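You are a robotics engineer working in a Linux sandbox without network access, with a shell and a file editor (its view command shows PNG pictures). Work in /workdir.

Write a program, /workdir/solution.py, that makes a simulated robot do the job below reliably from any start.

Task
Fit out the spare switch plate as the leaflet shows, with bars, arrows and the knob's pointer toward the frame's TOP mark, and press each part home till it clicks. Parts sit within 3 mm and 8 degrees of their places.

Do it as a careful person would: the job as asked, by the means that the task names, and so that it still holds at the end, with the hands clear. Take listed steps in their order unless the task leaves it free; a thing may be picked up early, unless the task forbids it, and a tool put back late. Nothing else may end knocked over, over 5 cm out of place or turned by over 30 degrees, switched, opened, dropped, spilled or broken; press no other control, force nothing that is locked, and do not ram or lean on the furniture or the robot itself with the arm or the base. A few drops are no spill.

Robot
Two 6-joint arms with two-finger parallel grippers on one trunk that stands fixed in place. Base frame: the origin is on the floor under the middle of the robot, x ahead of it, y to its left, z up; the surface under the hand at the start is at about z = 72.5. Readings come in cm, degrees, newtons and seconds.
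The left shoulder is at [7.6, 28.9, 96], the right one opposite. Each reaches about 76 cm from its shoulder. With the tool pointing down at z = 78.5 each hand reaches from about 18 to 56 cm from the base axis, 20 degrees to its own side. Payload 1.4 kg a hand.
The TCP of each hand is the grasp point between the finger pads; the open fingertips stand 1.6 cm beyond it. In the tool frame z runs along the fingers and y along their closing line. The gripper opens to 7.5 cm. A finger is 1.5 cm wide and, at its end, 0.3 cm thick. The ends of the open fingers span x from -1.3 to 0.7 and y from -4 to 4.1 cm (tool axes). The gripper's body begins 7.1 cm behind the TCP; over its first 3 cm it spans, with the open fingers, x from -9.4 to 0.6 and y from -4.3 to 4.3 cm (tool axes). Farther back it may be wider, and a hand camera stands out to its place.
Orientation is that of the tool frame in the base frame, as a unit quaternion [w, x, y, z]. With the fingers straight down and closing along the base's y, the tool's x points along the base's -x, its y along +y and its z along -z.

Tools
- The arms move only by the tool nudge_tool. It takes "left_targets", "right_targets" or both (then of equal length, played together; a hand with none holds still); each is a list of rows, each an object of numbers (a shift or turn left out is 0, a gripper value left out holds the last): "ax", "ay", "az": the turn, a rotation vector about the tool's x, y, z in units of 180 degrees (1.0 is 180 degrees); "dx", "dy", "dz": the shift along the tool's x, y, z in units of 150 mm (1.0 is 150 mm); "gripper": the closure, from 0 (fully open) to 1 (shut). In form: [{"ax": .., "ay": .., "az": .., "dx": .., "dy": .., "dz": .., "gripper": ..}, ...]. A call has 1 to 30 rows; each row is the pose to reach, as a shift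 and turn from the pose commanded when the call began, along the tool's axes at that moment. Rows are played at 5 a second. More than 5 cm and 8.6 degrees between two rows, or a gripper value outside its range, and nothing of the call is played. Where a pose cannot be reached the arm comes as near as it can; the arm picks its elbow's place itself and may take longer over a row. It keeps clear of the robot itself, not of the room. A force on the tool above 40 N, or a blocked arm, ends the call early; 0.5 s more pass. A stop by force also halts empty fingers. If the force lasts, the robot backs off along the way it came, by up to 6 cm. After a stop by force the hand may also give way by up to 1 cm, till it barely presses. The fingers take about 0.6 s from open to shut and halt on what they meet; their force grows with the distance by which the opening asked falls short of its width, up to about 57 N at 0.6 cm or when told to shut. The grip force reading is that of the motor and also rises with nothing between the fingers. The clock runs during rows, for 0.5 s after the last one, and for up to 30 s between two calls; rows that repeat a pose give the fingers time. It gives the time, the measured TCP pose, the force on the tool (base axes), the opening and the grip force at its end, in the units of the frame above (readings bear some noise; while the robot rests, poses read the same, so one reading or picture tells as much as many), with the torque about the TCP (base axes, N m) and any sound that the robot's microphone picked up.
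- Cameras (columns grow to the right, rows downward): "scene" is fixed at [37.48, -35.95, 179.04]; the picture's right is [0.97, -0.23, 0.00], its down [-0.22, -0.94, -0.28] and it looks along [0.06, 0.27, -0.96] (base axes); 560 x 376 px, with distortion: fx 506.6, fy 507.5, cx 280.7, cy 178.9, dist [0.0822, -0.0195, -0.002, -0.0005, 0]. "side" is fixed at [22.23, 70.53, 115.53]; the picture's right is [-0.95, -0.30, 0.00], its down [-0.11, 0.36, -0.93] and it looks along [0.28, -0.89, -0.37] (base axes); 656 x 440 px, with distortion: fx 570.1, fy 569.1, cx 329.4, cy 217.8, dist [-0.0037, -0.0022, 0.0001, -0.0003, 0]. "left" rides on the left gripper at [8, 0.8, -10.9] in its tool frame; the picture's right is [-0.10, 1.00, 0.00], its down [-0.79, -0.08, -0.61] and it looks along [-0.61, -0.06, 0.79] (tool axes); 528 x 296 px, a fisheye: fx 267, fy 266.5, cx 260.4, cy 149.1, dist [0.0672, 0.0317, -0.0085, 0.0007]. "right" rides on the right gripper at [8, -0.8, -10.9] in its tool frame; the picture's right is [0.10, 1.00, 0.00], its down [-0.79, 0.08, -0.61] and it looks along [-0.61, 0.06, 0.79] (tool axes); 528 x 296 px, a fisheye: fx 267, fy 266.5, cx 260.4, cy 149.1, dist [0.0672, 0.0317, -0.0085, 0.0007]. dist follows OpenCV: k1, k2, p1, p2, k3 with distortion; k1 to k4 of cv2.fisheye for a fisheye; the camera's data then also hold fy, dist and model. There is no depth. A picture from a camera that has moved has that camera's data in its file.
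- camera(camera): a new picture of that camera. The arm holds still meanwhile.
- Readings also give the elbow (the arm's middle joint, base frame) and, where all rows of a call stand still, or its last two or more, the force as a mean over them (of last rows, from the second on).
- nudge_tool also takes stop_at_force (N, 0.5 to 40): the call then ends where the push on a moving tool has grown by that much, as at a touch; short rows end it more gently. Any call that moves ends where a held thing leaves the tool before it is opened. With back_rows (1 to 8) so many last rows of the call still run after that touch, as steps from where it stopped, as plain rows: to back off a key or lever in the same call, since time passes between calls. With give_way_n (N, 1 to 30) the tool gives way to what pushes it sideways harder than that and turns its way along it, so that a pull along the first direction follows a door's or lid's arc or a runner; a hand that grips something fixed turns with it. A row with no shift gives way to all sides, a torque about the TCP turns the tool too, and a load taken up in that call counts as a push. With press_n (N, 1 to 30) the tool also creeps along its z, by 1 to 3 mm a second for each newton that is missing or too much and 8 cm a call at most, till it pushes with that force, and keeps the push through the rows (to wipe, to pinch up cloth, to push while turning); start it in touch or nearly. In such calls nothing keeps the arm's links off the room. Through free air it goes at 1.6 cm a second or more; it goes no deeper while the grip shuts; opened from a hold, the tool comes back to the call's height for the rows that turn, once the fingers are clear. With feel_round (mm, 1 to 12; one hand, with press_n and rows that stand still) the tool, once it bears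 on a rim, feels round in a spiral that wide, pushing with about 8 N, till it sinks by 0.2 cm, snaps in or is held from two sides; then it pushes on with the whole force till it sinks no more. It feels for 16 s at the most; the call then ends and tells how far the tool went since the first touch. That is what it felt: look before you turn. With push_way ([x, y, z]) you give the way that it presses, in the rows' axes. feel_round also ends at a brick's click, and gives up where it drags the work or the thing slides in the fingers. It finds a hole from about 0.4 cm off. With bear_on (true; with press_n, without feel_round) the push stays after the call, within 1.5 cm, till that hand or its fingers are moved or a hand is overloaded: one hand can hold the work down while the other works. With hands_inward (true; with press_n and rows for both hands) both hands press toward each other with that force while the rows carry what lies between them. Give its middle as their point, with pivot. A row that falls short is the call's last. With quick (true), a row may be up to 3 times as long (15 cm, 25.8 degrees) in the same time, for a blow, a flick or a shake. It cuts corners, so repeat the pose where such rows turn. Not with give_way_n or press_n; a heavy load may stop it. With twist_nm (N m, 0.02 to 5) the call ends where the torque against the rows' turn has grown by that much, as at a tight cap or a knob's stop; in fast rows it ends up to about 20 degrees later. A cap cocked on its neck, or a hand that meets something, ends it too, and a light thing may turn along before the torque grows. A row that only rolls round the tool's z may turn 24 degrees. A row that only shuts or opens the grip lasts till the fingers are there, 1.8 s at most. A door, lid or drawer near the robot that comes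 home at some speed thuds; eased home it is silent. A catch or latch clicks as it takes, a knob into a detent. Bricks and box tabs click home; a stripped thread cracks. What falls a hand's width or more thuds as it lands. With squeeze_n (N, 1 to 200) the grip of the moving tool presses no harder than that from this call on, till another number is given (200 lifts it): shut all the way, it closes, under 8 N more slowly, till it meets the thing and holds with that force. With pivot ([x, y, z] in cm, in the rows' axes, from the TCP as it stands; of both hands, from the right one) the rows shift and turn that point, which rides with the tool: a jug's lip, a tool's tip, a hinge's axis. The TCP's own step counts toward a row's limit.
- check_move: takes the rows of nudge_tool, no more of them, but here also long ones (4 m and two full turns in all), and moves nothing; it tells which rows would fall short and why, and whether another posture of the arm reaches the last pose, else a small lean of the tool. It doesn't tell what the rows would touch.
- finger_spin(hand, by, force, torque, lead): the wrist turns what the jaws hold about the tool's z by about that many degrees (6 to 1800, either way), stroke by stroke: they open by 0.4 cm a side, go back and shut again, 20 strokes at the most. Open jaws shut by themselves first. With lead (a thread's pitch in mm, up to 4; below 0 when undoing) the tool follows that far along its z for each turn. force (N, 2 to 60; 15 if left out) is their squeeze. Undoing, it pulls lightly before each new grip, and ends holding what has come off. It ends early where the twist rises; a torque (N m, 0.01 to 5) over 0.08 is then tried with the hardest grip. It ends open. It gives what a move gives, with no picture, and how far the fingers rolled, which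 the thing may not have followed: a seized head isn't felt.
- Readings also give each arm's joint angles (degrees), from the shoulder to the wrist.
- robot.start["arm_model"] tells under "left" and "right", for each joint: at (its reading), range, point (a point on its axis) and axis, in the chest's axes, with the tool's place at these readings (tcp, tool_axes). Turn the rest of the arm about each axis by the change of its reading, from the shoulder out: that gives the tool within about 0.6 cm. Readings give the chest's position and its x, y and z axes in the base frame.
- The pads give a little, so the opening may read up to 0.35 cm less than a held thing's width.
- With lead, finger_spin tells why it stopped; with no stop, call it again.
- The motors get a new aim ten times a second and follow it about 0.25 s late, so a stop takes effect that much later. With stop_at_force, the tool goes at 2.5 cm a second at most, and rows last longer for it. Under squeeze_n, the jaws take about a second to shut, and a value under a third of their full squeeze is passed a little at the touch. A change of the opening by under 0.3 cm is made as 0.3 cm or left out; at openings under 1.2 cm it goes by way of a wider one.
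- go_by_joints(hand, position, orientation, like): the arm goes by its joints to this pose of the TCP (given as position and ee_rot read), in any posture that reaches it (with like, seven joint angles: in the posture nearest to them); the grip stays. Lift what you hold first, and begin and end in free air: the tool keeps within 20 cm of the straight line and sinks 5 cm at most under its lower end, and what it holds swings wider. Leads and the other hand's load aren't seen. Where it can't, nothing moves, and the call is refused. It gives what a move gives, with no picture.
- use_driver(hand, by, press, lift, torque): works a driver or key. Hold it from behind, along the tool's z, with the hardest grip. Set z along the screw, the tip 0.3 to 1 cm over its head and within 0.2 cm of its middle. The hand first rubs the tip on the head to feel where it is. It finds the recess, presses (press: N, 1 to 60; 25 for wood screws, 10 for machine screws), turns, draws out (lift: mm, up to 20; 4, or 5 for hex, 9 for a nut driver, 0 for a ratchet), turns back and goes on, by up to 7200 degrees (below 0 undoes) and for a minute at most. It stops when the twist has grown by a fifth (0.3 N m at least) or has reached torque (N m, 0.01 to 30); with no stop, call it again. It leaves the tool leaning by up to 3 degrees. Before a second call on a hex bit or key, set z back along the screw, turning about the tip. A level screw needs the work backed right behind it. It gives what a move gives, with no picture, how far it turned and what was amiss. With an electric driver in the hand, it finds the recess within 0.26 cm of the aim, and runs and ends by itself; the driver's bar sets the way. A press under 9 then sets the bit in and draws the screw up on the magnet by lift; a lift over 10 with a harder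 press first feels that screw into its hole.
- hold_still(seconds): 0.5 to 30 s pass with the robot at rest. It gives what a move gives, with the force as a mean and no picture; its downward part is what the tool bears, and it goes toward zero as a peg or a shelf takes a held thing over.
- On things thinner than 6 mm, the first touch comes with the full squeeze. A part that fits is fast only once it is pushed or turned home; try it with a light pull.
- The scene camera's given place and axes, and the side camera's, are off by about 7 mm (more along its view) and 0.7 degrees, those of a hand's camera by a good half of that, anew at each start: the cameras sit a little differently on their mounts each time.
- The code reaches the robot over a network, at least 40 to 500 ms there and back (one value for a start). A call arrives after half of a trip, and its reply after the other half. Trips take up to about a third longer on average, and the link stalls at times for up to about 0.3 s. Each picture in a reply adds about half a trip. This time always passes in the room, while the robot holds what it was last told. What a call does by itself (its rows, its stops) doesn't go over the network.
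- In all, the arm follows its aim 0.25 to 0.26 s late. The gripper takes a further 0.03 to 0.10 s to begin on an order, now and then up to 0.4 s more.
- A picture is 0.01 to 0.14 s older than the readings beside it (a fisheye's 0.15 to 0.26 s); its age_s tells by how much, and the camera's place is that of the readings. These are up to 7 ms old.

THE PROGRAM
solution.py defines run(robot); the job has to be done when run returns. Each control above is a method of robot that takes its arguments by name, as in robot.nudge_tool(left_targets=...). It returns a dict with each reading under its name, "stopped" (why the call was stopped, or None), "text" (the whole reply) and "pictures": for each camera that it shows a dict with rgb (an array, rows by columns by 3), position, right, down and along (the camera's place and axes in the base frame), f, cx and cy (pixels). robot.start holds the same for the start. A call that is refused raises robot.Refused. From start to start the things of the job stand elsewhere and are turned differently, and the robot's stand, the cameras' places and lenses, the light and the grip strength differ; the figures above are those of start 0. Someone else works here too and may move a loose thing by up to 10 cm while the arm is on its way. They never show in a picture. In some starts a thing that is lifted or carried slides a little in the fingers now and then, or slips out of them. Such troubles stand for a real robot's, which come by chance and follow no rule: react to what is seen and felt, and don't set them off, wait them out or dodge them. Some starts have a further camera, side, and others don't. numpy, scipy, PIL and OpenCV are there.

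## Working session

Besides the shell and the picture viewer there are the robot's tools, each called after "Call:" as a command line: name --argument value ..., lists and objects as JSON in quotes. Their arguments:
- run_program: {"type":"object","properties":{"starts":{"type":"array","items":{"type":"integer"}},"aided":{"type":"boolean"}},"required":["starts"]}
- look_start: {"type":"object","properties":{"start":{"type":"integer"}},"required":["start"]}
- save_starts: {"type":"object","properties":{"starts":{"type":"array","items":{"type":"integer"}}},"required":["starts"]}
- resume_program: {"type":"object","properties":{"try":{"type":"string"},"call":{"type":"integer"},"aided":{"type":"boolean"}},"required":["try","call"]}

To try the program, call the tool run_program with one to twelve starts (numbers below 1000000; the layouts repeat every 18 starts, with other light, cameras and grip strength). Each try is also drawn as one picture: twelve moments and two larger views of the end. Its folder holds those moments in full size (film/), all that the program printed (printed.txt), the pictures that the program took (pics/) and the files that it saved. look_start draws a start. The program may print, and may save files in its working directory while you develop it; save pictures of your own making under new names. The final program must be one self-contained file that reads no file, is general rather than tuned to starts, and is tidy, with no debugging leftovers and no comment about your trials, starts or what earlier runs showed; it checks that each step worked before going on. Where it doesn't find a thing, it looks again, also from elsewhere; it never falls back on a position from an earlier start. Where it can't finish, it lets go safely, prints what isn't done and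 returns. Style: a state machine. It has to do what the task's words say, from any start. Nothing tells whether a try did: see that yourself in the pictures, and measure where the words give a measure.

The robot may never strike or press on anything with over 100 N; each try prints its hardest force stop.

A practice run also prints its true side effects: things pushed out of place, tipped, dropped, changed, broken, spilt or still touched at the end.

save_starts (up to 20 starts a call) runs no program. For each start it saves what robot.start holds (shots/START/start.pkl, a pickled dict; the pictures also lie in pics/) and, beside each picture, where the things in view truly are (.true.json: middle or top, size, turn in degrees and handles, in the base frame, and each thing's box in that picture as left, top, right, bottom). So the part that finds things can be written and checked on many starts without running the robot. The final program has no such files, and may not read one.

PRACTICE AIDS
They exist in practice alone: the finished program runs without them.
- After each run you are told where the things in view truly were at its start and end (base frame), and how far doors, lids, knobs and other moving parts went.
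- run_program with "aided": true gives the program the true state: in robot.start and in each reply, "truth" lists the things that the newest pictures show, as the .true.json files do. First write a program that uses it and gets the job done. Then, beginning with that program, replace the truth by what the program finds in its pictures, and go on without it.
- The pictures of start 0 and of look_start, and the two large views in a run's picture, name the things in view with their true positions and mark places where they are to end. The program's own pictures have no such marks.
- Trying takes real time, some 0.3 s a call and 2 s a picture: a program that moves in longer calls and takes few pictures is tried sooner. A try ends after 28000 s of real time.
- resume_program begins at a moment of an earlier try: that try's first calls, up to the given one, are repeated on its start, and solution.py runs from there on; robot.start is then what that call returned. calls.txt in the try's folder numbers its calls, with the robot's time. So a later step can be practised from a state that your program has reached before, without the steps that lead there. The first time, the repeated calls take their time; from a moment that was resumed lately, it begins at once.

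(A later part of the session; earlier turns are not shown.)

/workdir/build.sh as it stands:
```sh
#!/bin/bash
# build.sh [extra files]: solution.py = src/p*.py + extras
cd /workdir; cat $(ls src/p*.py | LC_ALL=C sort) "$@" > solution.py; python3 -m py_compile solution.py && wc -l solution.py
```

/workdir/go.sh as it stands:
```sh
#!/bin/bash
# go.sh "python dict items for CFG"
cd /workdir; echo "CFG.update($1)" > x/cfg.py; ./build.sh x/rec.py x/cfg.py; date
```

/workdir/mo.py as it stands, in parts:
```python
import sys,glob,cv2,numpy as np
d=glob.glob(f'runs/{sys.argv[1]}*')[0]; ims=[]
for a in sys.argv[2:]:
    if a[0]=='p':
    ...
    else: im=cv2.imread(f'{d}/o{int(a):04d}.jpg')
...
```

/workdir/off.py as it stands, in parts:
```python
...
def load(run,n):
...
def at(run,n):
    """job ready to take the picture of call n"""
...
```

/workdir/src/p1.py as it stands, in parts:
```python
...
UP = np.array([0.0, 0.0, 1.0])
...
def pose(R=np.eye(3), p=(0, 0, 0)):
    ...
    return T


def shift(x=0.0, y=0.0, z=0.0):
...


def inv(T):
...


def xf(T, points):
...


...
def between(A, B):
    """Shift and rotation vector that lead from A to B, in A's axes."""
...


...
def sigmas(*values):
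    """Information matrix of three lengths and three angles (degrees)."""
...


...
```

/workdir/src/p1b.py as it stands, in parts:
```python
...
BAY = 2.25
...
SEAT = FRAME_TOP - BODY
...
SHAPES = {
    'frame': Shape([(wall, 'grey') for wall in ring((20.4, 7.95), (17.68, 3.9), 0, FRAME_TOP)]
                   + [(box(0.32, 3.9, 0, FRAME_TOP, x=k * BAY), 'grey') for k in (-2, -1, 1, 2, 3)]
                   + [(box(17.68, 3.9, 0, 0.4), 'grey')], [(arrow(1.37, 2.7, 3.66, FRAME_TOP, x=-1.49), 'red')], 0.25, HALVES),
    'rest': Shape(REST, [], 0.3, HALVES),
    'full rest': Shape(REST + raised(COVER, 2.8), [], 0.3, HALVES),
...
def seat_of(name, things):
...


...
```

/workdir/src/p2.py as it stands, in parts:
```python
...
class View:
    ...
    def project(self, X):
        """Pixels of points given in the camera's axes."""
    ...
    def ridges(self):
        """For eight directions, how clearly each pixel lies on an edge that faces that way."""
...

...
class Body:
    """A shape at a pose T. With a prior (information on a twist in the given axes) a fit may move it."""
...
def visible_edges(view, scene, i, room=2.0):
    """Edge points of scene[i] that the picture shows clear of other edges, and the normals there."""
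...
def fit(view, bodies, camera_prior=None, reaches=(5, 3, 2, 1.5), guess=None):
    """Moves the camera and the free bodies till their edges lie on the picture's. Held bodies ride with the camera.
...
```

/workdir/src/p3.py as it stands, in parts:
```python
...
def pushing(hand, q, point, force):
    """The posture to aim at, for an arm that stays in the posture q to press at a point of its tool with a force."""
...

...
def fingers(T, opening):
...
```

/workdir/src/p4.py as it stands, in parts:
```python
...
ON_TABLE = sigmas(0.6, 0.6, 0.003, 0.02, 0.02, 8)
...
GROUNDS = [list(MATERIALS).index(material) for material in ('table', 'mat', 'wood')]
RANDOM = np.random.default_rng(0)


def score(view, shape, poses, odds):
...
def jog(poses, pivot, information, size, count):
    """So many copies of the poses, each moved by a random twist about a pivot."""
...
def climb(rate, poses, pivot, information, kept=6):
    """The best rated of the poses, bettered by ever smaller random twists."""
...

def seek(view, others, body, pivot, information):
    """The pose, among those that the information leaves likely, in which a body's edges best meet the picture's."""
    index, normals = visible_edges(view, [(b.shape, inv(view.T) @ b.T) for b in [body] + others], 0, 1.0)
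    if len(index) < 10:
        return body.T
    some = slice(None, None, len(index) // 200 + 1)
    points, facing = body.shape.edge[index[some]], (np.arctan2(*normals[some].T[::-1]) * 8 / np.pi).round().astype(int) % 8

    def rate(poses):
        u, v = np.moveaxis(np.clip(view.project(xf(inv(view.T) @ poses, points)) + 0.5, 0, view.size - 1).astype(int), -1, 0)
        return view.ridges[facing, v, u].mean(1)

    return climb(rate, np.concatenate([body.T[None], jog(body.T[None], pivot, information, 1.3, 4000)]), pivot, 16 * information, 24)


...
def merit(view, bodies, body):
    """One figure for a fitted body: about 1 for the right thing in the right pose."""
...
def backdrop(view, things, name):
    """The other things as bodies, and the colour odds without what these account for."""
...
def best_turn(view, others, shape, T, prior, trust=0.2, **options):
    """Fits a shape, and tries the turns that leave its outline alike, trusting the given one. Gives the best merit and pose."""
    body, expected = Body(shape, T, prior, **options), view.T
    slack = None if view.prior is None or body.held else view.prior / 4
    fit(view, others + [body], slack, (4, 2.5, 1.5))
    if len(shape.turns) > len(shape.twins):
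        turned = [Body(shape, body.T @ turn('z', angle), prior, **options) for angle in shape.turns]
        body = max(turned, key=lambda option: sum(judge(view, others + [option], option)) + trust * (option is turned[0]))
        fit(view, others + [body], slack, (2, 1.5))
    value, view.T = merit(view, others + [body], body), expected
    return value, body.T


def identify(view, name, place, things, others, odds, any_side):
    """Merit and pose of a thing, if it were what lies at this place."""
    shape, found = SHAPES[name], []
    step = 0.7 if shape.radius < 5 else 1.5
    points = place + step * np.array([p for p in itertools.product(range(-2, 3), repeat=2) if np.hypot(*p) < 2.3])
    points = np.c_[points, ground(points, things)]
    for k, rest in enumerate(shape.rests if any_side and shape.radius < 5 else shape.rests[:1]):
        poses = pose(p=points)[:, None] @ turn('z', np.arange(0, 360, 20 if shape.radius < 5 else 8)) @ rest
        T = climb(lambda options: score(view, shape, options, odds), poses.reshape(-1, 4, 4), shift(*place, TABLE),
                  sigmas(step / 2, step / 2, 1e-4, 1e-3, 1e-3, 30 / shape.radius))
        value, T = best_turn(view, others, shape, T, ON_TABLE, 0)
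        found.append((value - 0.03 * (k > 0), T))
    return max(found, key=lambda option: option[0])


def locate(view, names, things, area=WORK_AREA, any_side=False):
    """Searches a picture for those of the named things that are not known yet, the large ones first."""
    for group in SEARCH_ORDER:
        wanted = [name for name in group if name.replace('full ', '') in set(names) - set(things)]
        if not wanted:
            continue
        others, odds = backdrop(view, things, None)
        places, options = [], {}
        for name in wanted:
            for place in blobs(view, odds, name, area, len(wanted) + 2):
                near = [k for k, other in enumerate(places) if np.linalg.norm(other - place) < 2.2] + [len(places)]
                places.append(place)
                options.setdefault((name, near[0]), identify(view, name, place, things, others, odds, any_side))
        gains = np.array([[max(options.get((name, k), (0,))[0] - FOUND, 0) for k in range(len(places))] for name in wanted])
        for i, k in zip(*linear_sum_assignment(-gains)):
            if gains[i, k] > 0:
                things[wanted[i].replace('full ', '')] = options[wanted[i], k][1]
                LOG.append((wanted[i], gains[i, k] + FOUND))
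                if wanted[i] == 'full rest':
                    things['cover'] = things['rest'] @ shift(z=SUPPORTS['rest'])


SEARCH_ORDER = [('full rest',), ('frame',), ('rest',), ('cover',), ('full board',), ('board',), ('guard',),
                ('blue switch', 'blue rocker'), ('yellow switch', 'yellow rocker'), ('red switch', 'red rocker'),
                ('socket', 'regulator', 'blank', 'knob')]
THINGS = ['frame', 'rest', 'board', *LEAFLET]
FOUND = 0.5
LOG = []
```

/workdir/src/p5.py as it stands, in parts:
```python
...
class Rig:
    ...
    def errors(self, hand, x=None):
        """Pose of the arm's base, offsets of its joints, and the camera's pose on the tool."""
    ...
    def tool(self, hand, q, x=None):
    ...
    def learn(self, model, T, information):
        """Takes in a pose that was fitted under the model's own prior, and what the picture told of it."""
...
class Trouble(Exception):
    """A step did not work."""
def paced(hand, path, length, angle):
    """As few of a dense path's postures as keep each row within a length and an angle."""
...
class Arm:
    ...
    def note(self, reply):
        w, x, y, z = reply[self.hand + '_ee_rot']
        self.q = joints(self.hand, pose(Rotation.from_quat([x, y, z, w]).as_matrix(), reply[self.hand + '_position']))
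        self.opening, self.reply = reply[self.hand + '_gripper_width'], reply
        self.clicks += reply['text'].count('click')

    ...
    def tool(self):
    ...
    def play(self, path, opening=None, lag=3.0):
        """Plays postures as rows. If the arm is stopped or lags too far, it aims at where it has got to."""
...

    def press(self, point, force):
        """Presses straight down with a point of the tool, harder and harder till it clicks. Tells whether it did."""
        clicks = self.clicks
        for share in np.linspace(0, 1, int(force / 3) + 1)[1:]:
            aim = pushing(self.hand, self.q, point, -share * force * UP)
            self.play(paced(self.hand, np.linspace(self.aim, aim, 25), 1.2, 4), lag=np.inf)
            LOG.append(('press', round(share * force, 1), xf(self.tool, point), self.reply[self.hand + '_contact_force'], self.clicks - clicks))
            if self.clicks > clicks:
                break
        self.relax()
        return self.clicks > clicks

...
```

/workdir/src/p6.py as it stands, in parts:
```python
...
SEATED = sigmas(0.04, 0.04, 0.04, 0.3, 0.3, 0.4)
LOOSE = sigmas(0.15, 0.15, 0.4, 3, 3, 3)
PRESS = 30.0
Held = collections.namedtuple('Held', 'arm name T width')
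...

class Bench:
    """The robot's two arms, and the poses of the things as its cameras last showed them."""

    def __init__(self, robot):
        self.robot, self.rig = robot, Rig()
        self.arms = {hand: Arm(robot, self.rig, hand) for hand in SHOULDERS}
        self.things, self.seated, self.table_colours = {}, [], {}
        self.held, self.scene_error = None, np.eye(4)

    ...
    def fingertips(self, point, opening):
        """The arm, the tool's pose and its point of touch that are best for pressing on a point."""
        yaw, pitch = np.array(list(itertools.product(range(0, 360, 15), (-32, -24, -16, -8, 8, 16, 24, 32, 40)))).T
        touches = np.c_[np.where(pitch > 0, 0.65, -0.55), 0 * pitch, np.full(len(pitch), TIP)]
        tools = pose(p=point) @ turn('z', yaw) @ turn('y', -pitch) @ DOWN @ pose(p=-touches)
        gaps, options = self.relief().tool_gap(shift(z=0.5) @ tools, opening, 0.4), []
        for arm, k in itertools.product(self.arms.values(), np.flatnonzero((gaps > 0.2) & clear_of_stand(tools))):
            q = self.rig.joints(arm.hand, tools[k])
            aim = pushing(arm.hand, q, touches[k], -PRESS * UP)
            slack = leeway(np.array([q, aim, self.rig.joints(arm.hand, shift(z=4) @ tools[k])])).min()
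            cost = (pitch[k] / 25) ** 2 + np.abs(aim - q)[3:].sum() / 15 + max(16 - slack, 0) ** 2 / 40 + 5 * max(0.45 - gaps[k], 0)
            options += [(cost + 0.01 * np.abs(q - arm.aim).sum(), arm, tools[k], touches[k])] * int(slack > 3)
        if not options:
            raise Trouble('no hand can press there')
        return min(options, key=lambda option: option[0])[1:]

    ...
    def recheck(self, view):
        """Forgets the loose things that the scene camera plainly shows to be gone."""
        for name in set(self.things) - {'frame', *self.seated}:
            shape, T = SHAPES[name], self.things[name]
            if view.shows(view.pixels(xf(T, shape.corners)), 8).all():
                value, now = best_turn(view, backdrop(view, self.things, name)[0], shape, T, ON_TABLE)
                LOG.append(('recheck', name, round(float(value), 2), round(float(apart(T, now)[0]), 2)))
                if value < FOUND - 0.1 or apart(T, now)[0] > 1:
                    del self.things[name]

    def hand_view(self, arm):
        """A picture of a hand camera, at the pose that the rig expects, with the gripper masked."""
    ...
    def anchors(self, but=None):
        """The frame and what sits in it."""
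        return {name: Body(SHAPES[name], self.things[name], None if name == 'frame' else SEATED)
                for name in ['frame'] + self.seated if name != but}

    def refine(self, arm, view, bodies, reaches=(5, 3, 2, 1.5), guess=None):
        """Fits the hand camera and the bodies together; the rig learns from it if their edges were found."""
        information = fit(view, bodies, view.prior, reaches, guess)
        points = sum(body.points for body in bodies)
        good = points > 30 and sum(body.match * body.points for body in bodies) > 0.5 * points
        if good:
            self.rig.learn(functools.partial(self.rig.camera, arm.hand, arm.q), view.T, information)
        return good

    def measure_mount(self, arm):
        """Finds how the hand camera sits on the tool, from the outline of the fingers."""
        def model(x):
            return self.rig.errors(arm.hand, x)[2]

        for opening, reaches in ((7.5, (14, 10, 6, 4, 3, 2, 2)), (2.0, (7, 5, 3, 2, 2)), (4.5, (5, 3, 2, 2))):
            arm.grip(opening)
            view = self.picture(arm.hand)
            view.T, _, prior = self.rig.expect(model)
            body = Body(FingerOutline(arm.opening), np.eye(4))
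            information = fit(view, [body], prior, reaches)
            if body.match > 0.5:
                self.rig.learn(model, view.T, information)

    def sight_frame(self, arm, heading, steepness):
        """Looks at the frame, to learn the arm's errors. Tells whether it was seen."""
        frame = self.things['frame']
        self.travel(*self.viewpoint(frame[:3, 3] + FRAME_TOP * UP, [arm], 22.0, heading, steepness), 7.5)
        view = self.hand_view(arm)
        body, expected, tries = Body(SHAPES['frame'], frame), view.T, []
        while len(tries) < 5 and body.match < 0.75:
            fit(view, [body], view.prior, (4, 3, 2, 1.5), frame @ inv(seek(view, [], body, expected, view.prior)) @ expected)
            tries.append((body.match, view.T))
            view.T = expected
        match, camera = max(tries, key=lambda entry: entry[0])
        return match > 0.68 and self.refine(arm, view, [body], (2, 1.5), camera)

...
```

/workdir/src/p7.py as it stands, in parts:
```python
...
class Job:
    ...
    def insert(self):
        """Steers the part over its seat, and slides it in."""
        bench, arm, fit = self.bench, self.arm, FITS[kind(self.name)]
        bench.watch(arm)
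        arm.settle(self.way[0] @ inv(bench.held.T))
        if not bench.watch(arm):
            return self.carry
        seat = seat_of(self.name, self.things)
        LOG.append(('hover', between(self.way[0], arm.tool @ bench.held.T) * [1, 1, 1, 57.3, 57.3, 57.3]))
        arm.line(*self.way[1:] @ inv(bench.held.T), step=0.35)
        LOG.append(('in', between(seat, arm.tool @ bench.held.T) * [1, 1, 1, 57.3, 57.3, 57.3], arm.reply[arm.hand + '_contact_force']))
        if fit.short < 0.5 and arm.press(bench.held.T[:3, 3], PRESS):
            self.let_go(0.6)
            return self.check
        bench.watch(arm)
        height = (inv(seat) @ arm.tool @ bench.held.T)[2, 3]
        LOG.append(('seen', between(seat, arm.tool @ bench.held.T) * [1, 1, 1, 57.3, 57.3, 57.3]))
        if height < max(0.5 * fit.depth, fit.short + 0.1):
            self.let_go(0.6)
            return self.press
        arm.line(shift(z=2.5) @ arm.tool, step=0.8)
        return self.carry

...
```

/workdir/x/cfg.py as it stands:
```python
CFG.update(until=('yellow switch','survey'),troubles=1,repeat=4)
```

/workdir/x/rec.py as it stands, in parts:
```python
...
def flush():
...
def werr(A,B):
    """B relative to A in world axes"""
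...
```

```bash
cd /workdir; python3 - <<'E'
import re
def sub(f,a,b,n=1):
    s=open(f).read(); assert s.count(a)>=1,(f,a); open(f,'w').write(s.replace(a,b) if n==0 else s.replace(a,b,n))
sub('src/p5.py',"self.clicks += reply['text'].count('click')","self.clicks += any(sound in str(reply.get('heard')) for sound in ('snap', 'click'))")
sub('src/p5.py','''    def press(self, point, force):
        """Presses straight down with a point of the tool, harder and harder till it clicks. Tells whether it did."""
        clicks = self.clicks
        for share in np.linspace(0, 1, int(force / 3) + 1)[1:]:
            aim = pushing(self.hand, self.q, point, -share * force * UP)
            self.play(paced(self.hand, np.linspace(self.aim, aim, 25), 1.2, 4), lag=np.inf)
            LOG.append(('press', round(share * force, 1), xf(self.tool, point), self.reply[self.hand + '_contact_force'], self.clicks - clicks))
''','''    def press(self, point, forces):
        """Presses straight down with a point of the tool, harder and harder till it clicks. Tells whether it did."""
        clicks = self.clicks
        for force in forces:
            aim = pushing(self.hand, self.q, point, -force * UP)
            self.play(paced(self.hand, np.linspace(self.aim, aim, 25), 1.2, 4), lag=np.inf)
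            LOG.append(('press', force, xf(self.tool, point), self.reply[self.hand + '_contact_force'], self.clicks - clicks))
''')
sub('src/p6.py','PRESS = 30.0','PRESS = (5, 11, 17, 22, 26, 30)')
sub('src/p6.py','-PRESS * UP','-PRESS[-1] * UP')
sub('src/p4.py','''def seek(view, others, body, pivot, information):
    """The pose, among those that the information leaves likely, in which a body's edges best meet the picture's."""
    index, normals = visible_edges(view, [(b.shape, inv(view.T) @ b.T) for b in [body] + others], 0, 1.0)
    if len(index) < 10:
        return body.T
    some = slice(None, None, len(index) // 200 + 1)
    points, facing = body.shape.edge[index[some]], (np.arctan2(*normals[some].T[::-1]) * 8 / np.pi).round().astype(int) % 8

    def rate(poses):
        u, v = np.moveaxis(np.clip(view.project(xf(inv(view.T) @ poses, points)) + 0.5, 0, view.size - 1).astype(int), -1, 0)
        return view.ridges[facing, v, u].mean(1)

    return climb(rate, np.concatenate([body.T[None], jog(body.T[None], pivot, information, 1.3, 4000)]), pivot, 16 * information, 24)
''','''def seek(view, bodies, others, pivot, information):
    """The motion, among those that the information leaves likely, after which the bodies' edges best meet the picture's."""
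    scene, still = [(body.shape, inv(view.T) @ body.T) for body in bodies + others], np.eye(4)[None]
    edges = [visible_edges(view, scene, i, 1.0) for i in range(len(bodies))]
    points = np.vstack([xf(body.T, body.shape.edge[index]) for body, (index, _) in zip(bodies, edges)])
    if len(points) < 10:
        return still[0]
    some, normals = slice(None, None, len(points) // 200 + 1), np.vstack([normals for _, normals in edges])
    points, facing = points[some], (np.arctan2(*normals[some].T[::-1]) * 8 / np.pi).round().astype(int) % 8

    def rate(motions):
        u, v = np.moveaxis(np.clip(view.project(xf(inv(view.T) @ motions, points)) + 0.5, 0, view.size - 1).astype(int), -1, 0)
        return view.ridges[facing, v, u].mean(1)

    return climb(rate, np.concatenate([still, jog(still, pivot, information, 1.3, 4000)]), pivot, 16 * information, 24)
''')
sub('src/p4.py','''    """Fits a shape, and tries the turns that leave its outline alike, trusting the given one. Gives the best merit and pose."""''','''    """Fits a shape, and tries the turns that leave its outline alike, trusting the given one. Gives the best Find."""''')
sub('src/p4.py','''        fit(view, others + [body], slack, (2, 1.5))
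    value, view.T = merit(view, others + [body], body), expected
    return value, body.T
''','''        guess, view.T = view.T, expected
        fit(view, others + [body], slack, (2, 1.5), guess)
    find, view.T = Find(merit(view, others + [body], body), body.T, view.T), expected
    return find
''')
sub('src/p4.py','''    """Merit and pose of a thing, if it were what lies at this place."""''','''    """The Find of a thing, if it were what lies at this place."""''')
sub('src/p4.py','''        value, T = best_turn(view, others, shape, T, ON_TABLE, 0)
        found.append((value - 0.03 * (k > 0), T))
    return max(found, key=lambda option: option[0])
''','''        find = best_turn(view, others, shape, T, ON_TABLE, 0)
        found.append(find._replace(merit=find.merit - 0.03 * (k > 0)))
    return max(found, key=lambda find: find.merit)
''')
sub('src/p4.py',"RANDOM = np.random.default_rng(0)\n","RANDOM = np.random.default_rng(0)\nFind = collections.namedtuple('Find', 'merit T camera')\n")
sub('src/p4.py',"options[wanted[i], k][1]","options[wanted[i], k].T")
s=open('src/p6.py').read()
a=s.index('    def refine(self'); b=s.index('    def measure_mount')
s=s[:a]+'''    def refine(self, arm, view, bodies, guess):
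        """Fits the hand camera and the bodies together; the rig learns from it if their edges were found."""
        information = fit(view, bodies, view.prior, (3, 2, 1.5), guess)
        good = share_found(bodies) > 0.5
        if good:
            self.rig.learn(functools.partial(self.rig.camera, arm.hand, arm.q), view.T, information)
        return good

    def bearing(self, view, anchors, others=()):
        """The share of the anchors' edges that can be found in a hand camera's picture, and the camera's pose for that."""
        expected, guess, tries = view.T, None, []
        while len(tries) < 4:
            fit(view, anchors + list(others), view.prior, (4, 3, 2, 1.5), guess)
            tries.append((share_found(anchors), view.T))
            view.T = expected
            if tries[-1][0] > 0.78:
                break
            guess = inv(seek(view, anchors, list(others), expected, view.prior / 1.5)) @ expected
        LOG.append(('bearing', [round(float(t[0]), 2) for t in tries], sum(b.points for b in anchors)))
        return max(tries, key=lambda entry: entry[0])

'''+s[b:]
a=s.index('        body, expected, tries = Body(SHAPES[\'frame\']')
s=s[:a]+'''        match, camera = self.bearing(view, self.anchors())
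        return match > 0.68 and self.refine(arm, view, self.anchors(), camera)

    def observe(self, arm, name, afresh):
        """Measures a loose thing, where it is taken to be, with a hand camera. Tells whether it is there.

        Afresh, it may also lie on another side or prove to be one of the things that look like it.
        """
        view, body, middle = self.hand_view(arm), Body(SHAPES[name], self.things[name]), self.middle(name)
        others, odds = backdrop(view, self.things, name)
        motion = seek(view, [body], others, shift(*middle), sigmas(0.5, 0.5, 0.003, 0.02, 0.02, 18 / body.shape.radius))
        options = [(name, best_turn(view, others, body.shape, motion @ body.T, ON_TABLE))]
        if afresh:
            group = next(group for group in SEARCH_ORDER if name in group)
            options += [(other, identify(view, other, middle[:2], self.things, others, odds, True))
                        for other in group if other not in self.seated]
        found, find = max(options, key=lambda option: option[1].merit)
        LOG.append(('observe', name, [(o[0], round(float(o[1].merit), 2)) for o in options]))
        del self.things[name]
        if find.merit > STILL_THERE:
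            body = Body(SHAPES[found], find.T, ON_TABLE)
            self.refine(arm, view, [body] + others, find.camera)
            self.things[found] = self.rig.camera(arm.hand, arm.q) @ inv(view.T) @ body.T
        return name in self.things

    def measure_held(self):
        """Measures how the held thing sits in the fingers. Gives how far its corners lie from where they were thought to."""
        arm, name, before, _ = self.held
        view, body, tries = self.hand_view(arm), Body(SHAPES[name], arm.tool @ before), []
        for spread in (1, 2.5):
            prior = sigmas(*np.multiply([0.3, 0.12, 0.3, 2.5, 5, 2.5], spread))
            T = seek(view, [body], [], arm.tool @ shift(z=1), prior) @ body.T
            tries.append(best_turn(view, [], body.shape, T, prior, axes=arm.tool[:3, :3], held=True))
            if tries[-1].merit > FOUND + 0.15:
                break
        find = max(tries, key=lambda find: find.merit)
        LOG.append(('held', [round(float(t[0]), 2) for t in tries], between(before, inv(arm.tool) @ find.T) * [1, 1, 1, 57.3, 57.3, 57.3], arm.opening))
        if find.merit < STILL_THERE:
            raise Trouble('it is not to be seen in the fingers')
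        self.held = self.held._replace(T=inv(arm.tool) @ find.T)
        return np.linalg.norm(xf(self.held.T, body.shape.corners) - xf(before, body.shape.corners), axis=1).mean()

    def watch(self, arm):
        """Measures the held thing and the frame against each other. Tells whether both were seen."""
        view, anchors, shape = self.hand_view(arm), self.anchors(), SHAPES[self.held.name]
        match, camera = self.bearing(view, anchors, [Body(shape, arm.tool @ self.held.T, held=True, measured=False)])
        body = Body(shape, arm.tool @ self.held.T, sigmas(0.08, 0.08, 0.08, 1, 1, 1), held=True)
        good = match > 0.55 and self.refine(arm, view, [body] + anchors, camera)
        if good:
            self.held = self.held._replace(T=self.rig.errors(arm.hand)[2] @ inv(view.T) @ body.T)
        LOG.append(('watch', good, round(float(body.match), 2), body.points, [(round(float(b.match), 2), b.points) for b in anchors if b.points]))
        return good and body.match > 0.6

    def inspect(self, arm, name):
        """Measures a part that has been let go in its place, against the frame. Tells whether it is there."""
        view, anchors, body = self.hand_view(arm), self.anchors(name), Body(SHAPES[name], self.things[name], measured=False)
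        expected, (match, view.T) = view.T, self.bearing(view, anchors, [body])
        body = Body(body.shape, seek(view, [body], anchors, shift(*self.middle(name)), LOOSE) @ body.T, LOOSE)
        camera, view.T = view.T, expected
        if match < 0.55 or not self.refine(arm, view, [body] + anchors, camera):
            return False
        value = merit(view, [body] + anchors, body)
        LOG.append(('inspect', name, round(float(value), 2), round(float(body.match), 2), body.points, between(seat_of(name, self.things), body.T) * [1, 1, 1, 57.3, 57.3, 57.3]))
        self.things[name] = body.T
        return body.match > 0.6
'''
s=s.replace('''        return {name: Body(SHAPES[name], self.things[name], None if name == 'frame' else SEATED)
                for name in ['frame'] + self.seated if name != but}''','''        return [Body(SHAPES[name], self.things[name], None if name == 'frame' else SEATED)
                for name in ['frame'] + self.seated if name != but]''')
s=s.replace("value, now = best_turn(","value, now, _ = best_turn(")
s=s.replace('''class Bench:''','''def share_found(bodies):
    """The share of the bodies' edges that a fit has found; a few edges count for little."""
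    return sum(body.match * body.points for body in bodies) / (sum(body.points for body in bodies) + 5)


class Bench:''')
open('src/p6.py','w').write(s)
sub('src/p4.py',"FOUND = 0.5\n","FOUND, STILL_THERE = 0.5, 0.33\n")
E
cat > t14.py <<'E'
exec(open('/workdir/off.py').read())
for n,af in ((117,False),(127,False),(141,True),(144,False),(149,True)):
    job,b,arm=at('015',n); T=b.things['blue switch']; b.observe(arm,'blue switch',af); flush(); print(n,werr(T,b.things['blue switch']))
for n in (46,48,51):
    job,b,arm=at('015',n); b.watch(arm); flush()
job,b,arm=at('015',73); b.inspect(arm,'socket'); flush()
E
python3 -c "
import pickle
for i,e in enumerate(pickle.load(open('runs/015_start0/rec.pkl','rb'))):
    if e[0]=='camera': print(i+1,e[1]['camera'],end='; ')
"
```

```text
2 left; 4 left; 6 left; 8 right; 10 right; 12 right; 15 scene; 17 left; 19 left; 21 left; 23 left; 26 right; 28 right; 30 right; 32 right; 33 scene; 35 right; 37 right; 43 right; 45 right; 46 right; 48 right; 50 right; 57 left; 73 left; 74 scene; 76 left; 78 left; 83 left; 85 left; 86 left; 88 left; 90 left; 95 left; 111 left; 112 scene; 114 left; 117 right; 122 scene; 124 right; 126 right; 132 right; 134 right; 141 right; 144 left; 145 scene; 147 scene; 149 left; 152 right; 154 right; 156 right; 158 right; 160 right; 162 right; 164 right; 
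```

```bash
cd /workdir; cat > t14.py <<'E'
exec(open('/workdir/off.py').read())
for n,af in ((117,False),(126,False),(141,True),(144,False),(149,True)):
    job,b,arm=at('015',n); T=b.things['blue switch']; b.observe(arm,'blue switch',af); flush(); print(n,werr(T,b.things['blue switch']))
for n in (46,48,50):
    job,b,arm=at('015',n); b.watch(arm); flush()
job,b,arm=at('015',73); b.inspect(arm,'socket'); flush()
E
python3 t14.py; python3 mo.py 015 46 48 50 117
```

```text
    observe blue switch [('blue switch', 0.86)]
117 [-0.34 -0.04 -0.    0.04 -0.01  0.85]
    observe blue switch [('blue switch', 0.83)]
126 [-0.03 -0.13  0.    0.01  0.05 -0.28]
    observe blue switch [('blue switch', 0.53), ('blue switch', 0.5), ('blue rocker', 0.21)]
141 [ 0.67 -0.48  0.    0.02 -0.01  2.52]
    observe blue switch [('blue switch', 0.45)]
144 [ 0.09 -0.02 -0.   -0.   -0.03  0.56]
    observe blue switch [('blue switch', 0.46), ('blue switch', 0.43), ('blue rocker', 0.17)]
149 [0.09 0.12 0.01 0.03 0.01 0.99]
    bearing [0.64, 0.91] 171
    watch True 0.92 99 [(0.95, 170)]
    bearing [0.69, 0.88] 202
    watch True 0.86 99 [(0.9, 205)]
    bearing [0.64, 0.79] 272
    watch True 0.92 48 [(0.8, 270)]
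    bearing [0.95] 600
    inspect socket 0.93 0.89 176 [-0.01  0.07  0.04  0.87  0.28  0.12]
```

```bash
cd /workdir; python3 mo.py 015 141 144 p144 132
```

```text
no 144[ WARN:0@0.012] global loadsave.cpp:275 findDecoder imread_('runs/015_start0/o0144.jpg'): can't open/read file: check file path/integrity
Traceback (most recent call last):
  File "/workdir/mo.py", line 5, in <module>
    f=sorted(glob.glob(f'{d}/pics/*{a[1:]}_*.png'))[0]; im=cv2.imread(f); im=(np.clip(im/255*1.4,0,1)**.75*255).astype(np.uint8); im=cv2.resize(im,None,fx=2,fy=2,interpolation=cv2.INTER_CUBIC)[:470,150:900]
      ~~~~~~~~~~~~~~~~~~~~~~~~~~~~~~~~~~~~~~~~~~~~~^^^
IndexError: list index out of range
```

View /workdir/v/mo.jpg

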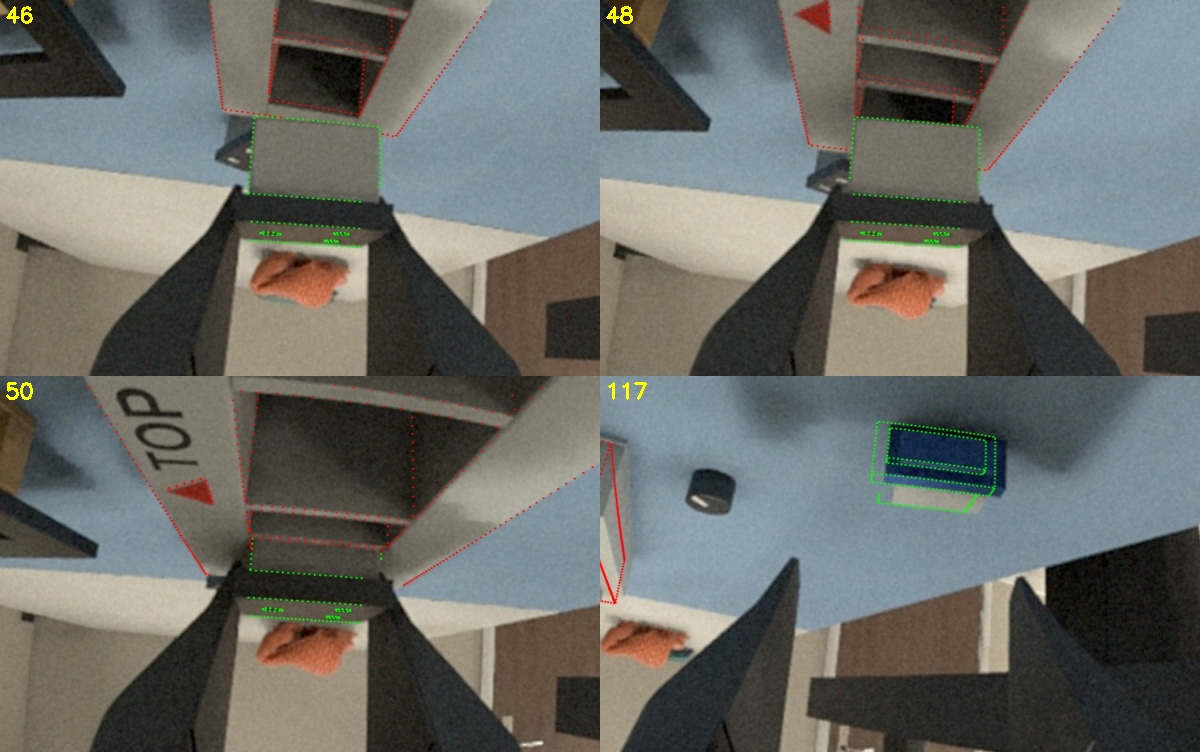

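```bash
cd /workdir; ./go.sh "until=('cover','survey'),troubles=2,repeat=4,resume=('015_start0',111)"
```

```text
1771 solution.py
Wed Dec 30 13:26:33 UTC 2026
```

Call:
resume_program --try "015_start0" --call 111

```text
start 0: the program ran to its end; ended at 251 s after 50 calls; force stops 0; side effects: blue switch module is still touched; picture: runs/016_start0/film.png
truly, at the start (base frame, cm): socket module middle [68.8, -11.0, 74.1], turned -146.0 degrees; fan regulator middle [50.2, 25.3, 74.5], turned 58.0 degrees; blank module middle [50.5, -18.2, 73.5], turned 106.0 degrees; blue switch module middle [31.9, -9.7, 73.5], turned 118.0 degrees; blue barred rocker middle [61.3, -34.3, 74.6], turned -75.0 degrees; yellow switch module middle [59.7, -16.2, 73.5], turned -145.0 degrees; yellow barred rocker middle [58.6, -24.2, 74.6], turned -75.0 degrees; red switch module middle [37.7, -25.4, 73.5], turned -12.0 degrees; red barred rocker middle [59.9, -29.3, 74.6], turned -75.0 degrees; regulator knob middle [39.6, -0.6, 73.2], turned -130.0 degrees; socket guard middle [47.3, -36.2, 73.6], turned -168.0 degrees; plate cover middle [63.3, 7.1, 75.7], turned -81.0 degrees; cover rest middle [63.3, 7.1, 73.9], turned -81.0 degrees; cream towel middle [61.4, -58.7, 74.3], its own corners [[50.8, -63.3, 73.0], [60.0, -66.4, 73.0], [73.3, -70.0, 72.9], [52.8, -59.1, 78.2]], 32% lying open
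truly, at the end (base frame, cm): socket module middle [48.0, 14.5, 75.7], turned -90.0 degrees; fan regulator middle [48.0, 7.8, 76.2], turned -89.0 degrees; blank module middle [50.5, -18.2, 73.5], turned 106.0 degrees; blue switch module middle [48.0, 11.2, 79.5], turned -90.0 degrees; blue barred rocker middle [61.3, -34.3, 74.6], turned -75.0 degrees; yellow switch module middle [59.7, -16.2, 73.5], turned -145.0 degrees; yellow barred rocker middle [58.6, -24.2, 74.6], turned -75.0 degrees; red switch module middle [37.7, -25.4, 73.5], turned -12.0 degrees; red barred rocker middle [59.9, -29.3, 74.6], turned -75.0 degrees; regulator knob middle [39.6, -0.6, 73.2], turned -130.0 degrees; socket guard middle [47.3, -36.2, 73.6], turned -168.0 degrees; plate cover middle [63.3, 7.1, 75.7], turned -81.0 degrees; cover rest middle [63.3, 7.1, 73.9], turned -81.0 degrees; switch plate leaflet middle [86.1, -6.1, 85.8], turned -82.0 degrees; rocker board middle [59.9, -29.3, 73.5], turned -75.0 degrees
[111 t=165 cpu=1] blue switch survey
    recheck blank:0.68/0.01 yellow rocker:0.71/0.01 red rocker:0.73/0.02 yellow switch:0.78/0.02
[112 t=165 cpu=1] blue switch look
    observe blue switch [('blue switch', 0.89), ('blue switch', 0.89), ('blue rocker', 0.49)]
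[114 t=168 cpu=2] blue switch grasp
    pick right 4.47 [ 21.    37.7  115.32  34.75  41.32 -98.09] [-0.03  0.    2.4 ] [ 0.71  0.   -0.71]
    observe blue switch [('blue switch', 0.88)]
    gripped [-0.04  0.01 -0.1 ] 4.42
[122 t=190 cpu=3] blue switch carry
    held [0.69] [-0.18  0.07  0.11  0.77  0.06  0.1 ] 4.42
    held [0.78] [ 0.53  0.02 -0.43  1.15 -7.11  0.1 ] 4.42
[125 t=196 cpu=3] blue switch carry
    held [0.81] [-0.01  0.07  0.05  1.    0.03  0.2 ] 4.42
    held [0.8] [-0.1  -0.22  0.1  -4.11  1.37 -0.61] 4.42
[128 t=198 cpu=4] blue switch set_down
[133 t=204 cpu=4] blue switch look
    observe blue switch [('blue switch', 0.61), ('blue switch', 0.58), ('blue rocker', 0.16)]
[135 t=206 cpu=4] blue switch grasp
    pick left 4.47 [-52.24  46.89  89.99  41.21  -0.14   7.76] [-0.05 -0.    1.89] [ 0.  0. -1.]
    observe blue switch [('blue switch', 0.52)]
    gripped [-0.17  0.2  -0.2 ] 4.39
[143 t=226 cpu=6] blue switch carry
    held [0.65, 0.64] [ 0.06  0.08 -0.02  1.51 -1.19 -0.95] 4.39
    held [0.5, 0.49] [ 0.   -0.07  0.03 -1.26  0.38  0.83] 4.39
[146 t=229 cpu=6] blue switch insert
    bearing [0.94] 444
    watch True 0.78 179 [(0.98, 217), (0.89, 139), (0.98, 88)]
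    bearing [0.87] 449
    watch True 0.79 179 [(0.97, 233), (0.78, 208), (1.0, 9)]
    hover [-0.14  0.01  0.22 -0.64  0.16  0.13]
    in [  -0.11    0.14    1.32    1.03   -0.61 -179.92] [-1.5, 0.7, 4.6]
    bearing [0.9] 453
    watch True 0.63 138 [(0.97, 143), (0.9, 206), (0.87, 102)]
    seen [  0.03   0.07   1.39  -0.97   0.3  179.94]
[152 t=240 cpu=7] blue switch carry
    held [0.57, 0.57] [-0.01 -0.02 -0.02 -0.23  0.14  0.59] 4.39
    held [0.66] [ 0.04  0.07  0.04  1.13 -0.19 -0.83] 4.39
[155 t=241 cpu=7] blue switch insert
    bearing [0.92] 425
    watch True 0.82 177 [(0.96, 190), (0.88, 193), (0.98, 42)]
    bearing [0.88] 403
    watch True 0.82 173 [(0.97, 157), (0.84, 209), (0.84, 38)]
    hover [ 0.2   0.09 -0.13  0.76 -0.03  0.08]
    in [  0.05   0.02   1.38  -1.47  -1.47 179.43] [-3.4, 1.9, 2.5]
    bearing [0.91] 456
    watch True 0.71 139 [(0.96, 146), (0.9, 209), (0.91, 101)]
    seen [  0.05   0.04   1.46  -1.37  -2.39 179.4 ]
[161 t=251 cpu=7] blue switch carry
STOPPED
```

```bash
cd /workdir; ls runs/016_start0/ runs/016_start0/pics runs/016_start0/film; python3 mo.py 016 149 152 158 161
```

```text
runs/016_start0/:
calls.txt
film
film.png
o0114.jpg
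o0117.jpg
o0123.jpg
o0125.jpg
o0126.jpg
o0128.jpg
o0135.jpg
o0138.jpg
o0144.jpg
o0146.jpg
o0147.jpg
o0149.jpg
o0151.jpg
o0153.jpg
o0155.jpg
o0156.jpg
o0158.jpg
o0160.jpg
pics
printed.txt
rec.pkl
solution.py
st

runs/016_start0/film:
00_0s.png
01_26s.png
02_46s.png
03_58s.png
04_78s.png
05_99s.png
06_117s.png
07_142s.png
08_165s.png
09_187s.png
10_226s.png
11_251s.png

runs/016_start0/pics:
134_left.json
134_left.png
135_scene.json
135_scene.png
137_left.json
137_left.png
141_right.json
141_right.png
148_right.json
148_right.png
150_right.json
150_right.png
151_right.json
151_right.png
154_right.json
154_right.png
161_right.json
161_right.png
165_left.json
165_left.png
172_left.json
172_left.png
174_left.json
174_left.png
175_left.json
175_left.png
177_left.json
177_left.png
180_left.json
180_left.png
182_left.json
182_left.png
184_left.json
184_left.png
185_left.json
185_left.png
187_left.json
187_left.png
189_left.json
189_left.png
no 152
no 161[ WARN:0@0.014] global loadsave.cpp:275 findDecoder imread_('runs/016_start0/o0152.jpg'): can't open/read file: check file path/integrity
[ WARN:0@0.019] global loadsave.cpp:275 findDecoder imread_('runs/016_start0/o0161.jpg'): can't open/read file: check file path/integrity
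```

View /workdir/v/mo.jpg

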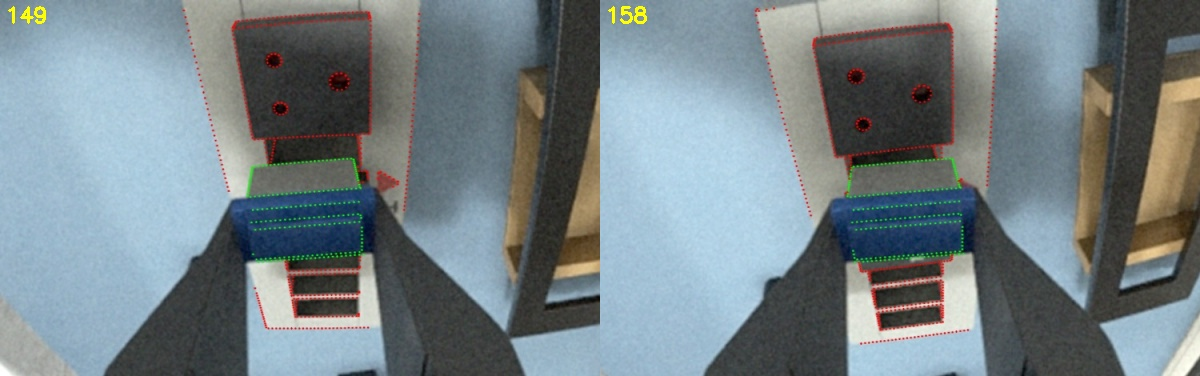

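```bash
cd /workdir; python3 mo.py 016 151 160 p180 p189; python3 - <<'E'
import pickle,numpy as np
L=pickle.load(open('runs/016_start0/rec.pkl','rb'))
for i,e in enumerate(L):
    n=i+112
    if 147<=n<=161 and e[0]!='camera': print(n,e[0],len(e[1].get('left_targets',[])),e[2]['left_position'],e[2]['left_contact_force'],e[2]['left_ft_torque'],e[2]['left_gripper_width'],e[1]['left_targets'][-1]['dz']*15)
E
```

```text
148 nudge_tool 16 [47.77, 11.02, 81.74] [-0.3, 0.6, -0.1] [-0.01, -0.04, -0.03] 4.39 2.0241312055160563
150 nudge_tool 19 [48.0, 10.95, 78.85] [-1.5, 0.7, 4.6] [-0.03, 0.1, 0.03] 4.39 4.0361257337739715
152 nudge_tool 5 [47.93, 10.9, 81.09] [2.6, -2.2, -2.1] [0.01, -0.05, 0.02] 4.39 -3.7365583072587043
154 nudge_tool 4 [47.96, 11.16, 83.36] [2.1, -1.6, -0.3] [0.06, -0.03, 0.01] 4.39 -2.2146095206368415
157 nudge_tool 15 [47.92, 11.35, 81.45] [-0.2, -1.1, -1.2] [0.0, -0.04, -0.01] 4.39 1.9561216720376249
159 nudge_tool 17 [47.84, 10.88, 78.95] [-3.4, 1.9, 2.5] [-0.05, 0.05, -0.01] 4.39 3.728250158870196
161 nudge_tool 5 [47.83, 10.84, 81.18] [-0.1, 0.3, -2.8] [-0.04, 0.03, -0.01] 4.39 -3.7955315375273813
```

View /workdir/v/mo.jpg

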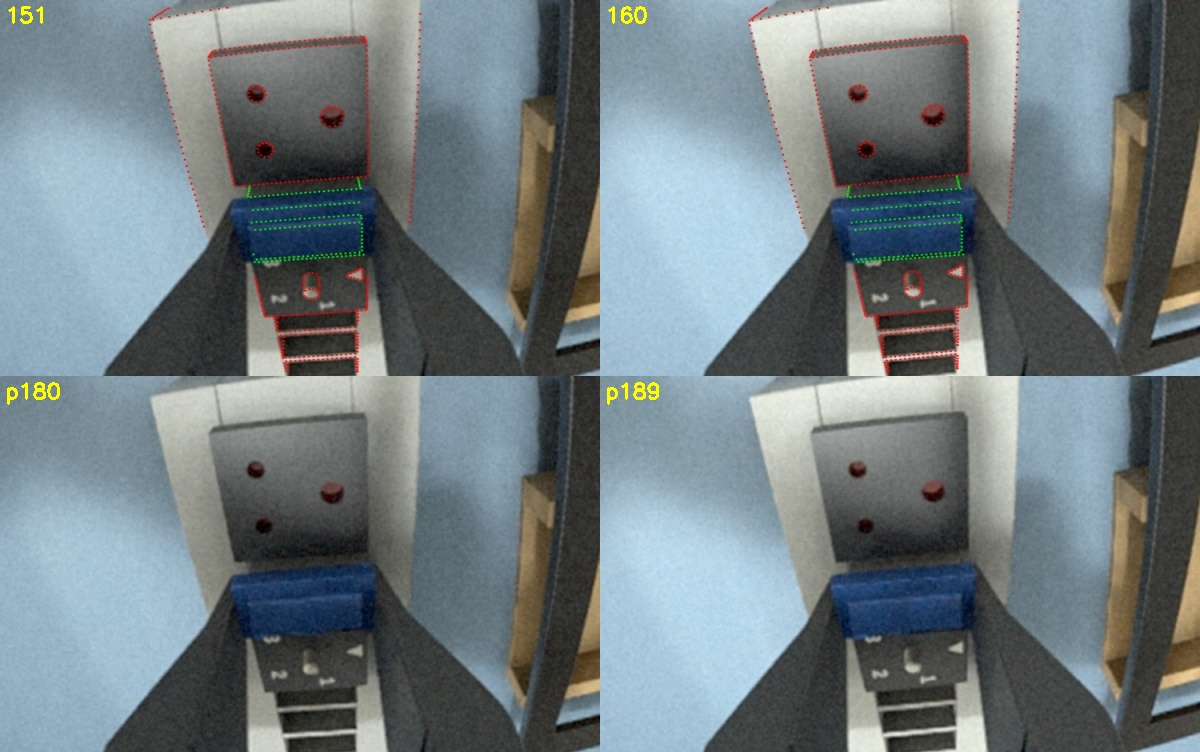

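```bash
cd /workdir; cat > t14.py <<'E'
exec(open('/workdir/off.py').read())
for n in (151,160):
    job,b,arm=at('016',n); b.watch(arm); flush(); F=inv(b.things['frame']@shift(-1.5*BAY,0,SEAT))
    print('tool in seat',(F@arm.tool).round(2)); print('held',b.held.T.round(2))
    for sh,T in fingers(arm.tool,arm.opening): print(xf(F@T,sh.corners[:8]).round(2).tolist())
E
python3 t14.py
```

```text
    bearing [0.9] 453
    watch True 0.63 138 [(0.97, 144), (0.9, 206), (0.87, 102)]
tool in seat [[-1.   -0.    0.03 -0.15]
 [-0.    1.   -0.01  0.07]
 [-0.03 -0.01 -1.    4.71]
 [ 0.    0.    0.    1.  ]]
held [[ 1.    0.   -0.02 -0.08]
 [ 0.   -1.   -0.    0.02]
 [-0.02  0.   -1.    3.33]
 [ 0.    0.    0.    1.  ]]
[[0.45, 2.25, 3.09], [0.45, 2.55, 3.09], [-0.75, 2.25, 3.05], [-0.75, 2.55, 3.05], [2.77, 2.28, 5.87], [2.77, 3.08, 5.87], [-0.83, 2.28, 5.77], [-0.83, 3.08, 5.77]]
[[0.45, -2.14, 3.13], [0.45, -2.44, 3.13], [-0.75, -2.14, 3.1], [-0.75, -2.44, 3.1], [2.77, -2.11, 5.92], [2.77, -2.91, 5.92], [-0.83, -2.11, 5.81], [-0.83, -2.91, 5.82]]
    bearing [0.92] 455
    watch True 0.69 140 [(0.97, 145), (0.9, 209), (0.91, 101)]
tool in seat [[-1.   -0.    0.03 -0.16]
 [ 0.    1.    0.03 -0.04]
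 [-0.03  0.03 -1.    4.8 ]
 [ 0.    0.    0.    1.  ]]
held [[ 1.    0.   -0.02 -0.07]
 [ 0.   -1.    0.   -0.01]
 [-0.02 -0.   -1.    3.32]
 [ 0.    0.    0.    1.  ]]
[[0.44, 2.21, 3.28], [0.44, 2.51, 3.29], [-0.76, 2.21, 3.24], [-0.76, 2.51, 3.25], [2.76, 2.11, 6.07], [2.76, 2.91, 6.1], [-0.84, 2.11, 5.96], [-0.84, 2.91, 5.98]]
[[0.44, -2.18, 3.13], [0.44, -2.48, 3.12], [-0.75, -2.18, 3.09], [-0.75, -2.48, 3.08], [2.76, -2.28, 5.92], [2.76, -3.08, 5.89], [-0.84, -2.27, 5.81], [-0.84, -3.07, 5.78]]
```

```bash
cd /workdir; sed -i 's/if height < max(0.5 \* fit.depth, fit.short + 0.1):/if height < max(fit.depth - 0.7, fit.short + 0.1):/' src/p7.py; ./go.sh "until=('cover','survey'),troubles=2,repeat=4,resume=('016_start0',146)"
```

```text
1771 solution.py
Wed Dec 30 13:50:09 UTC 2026
```

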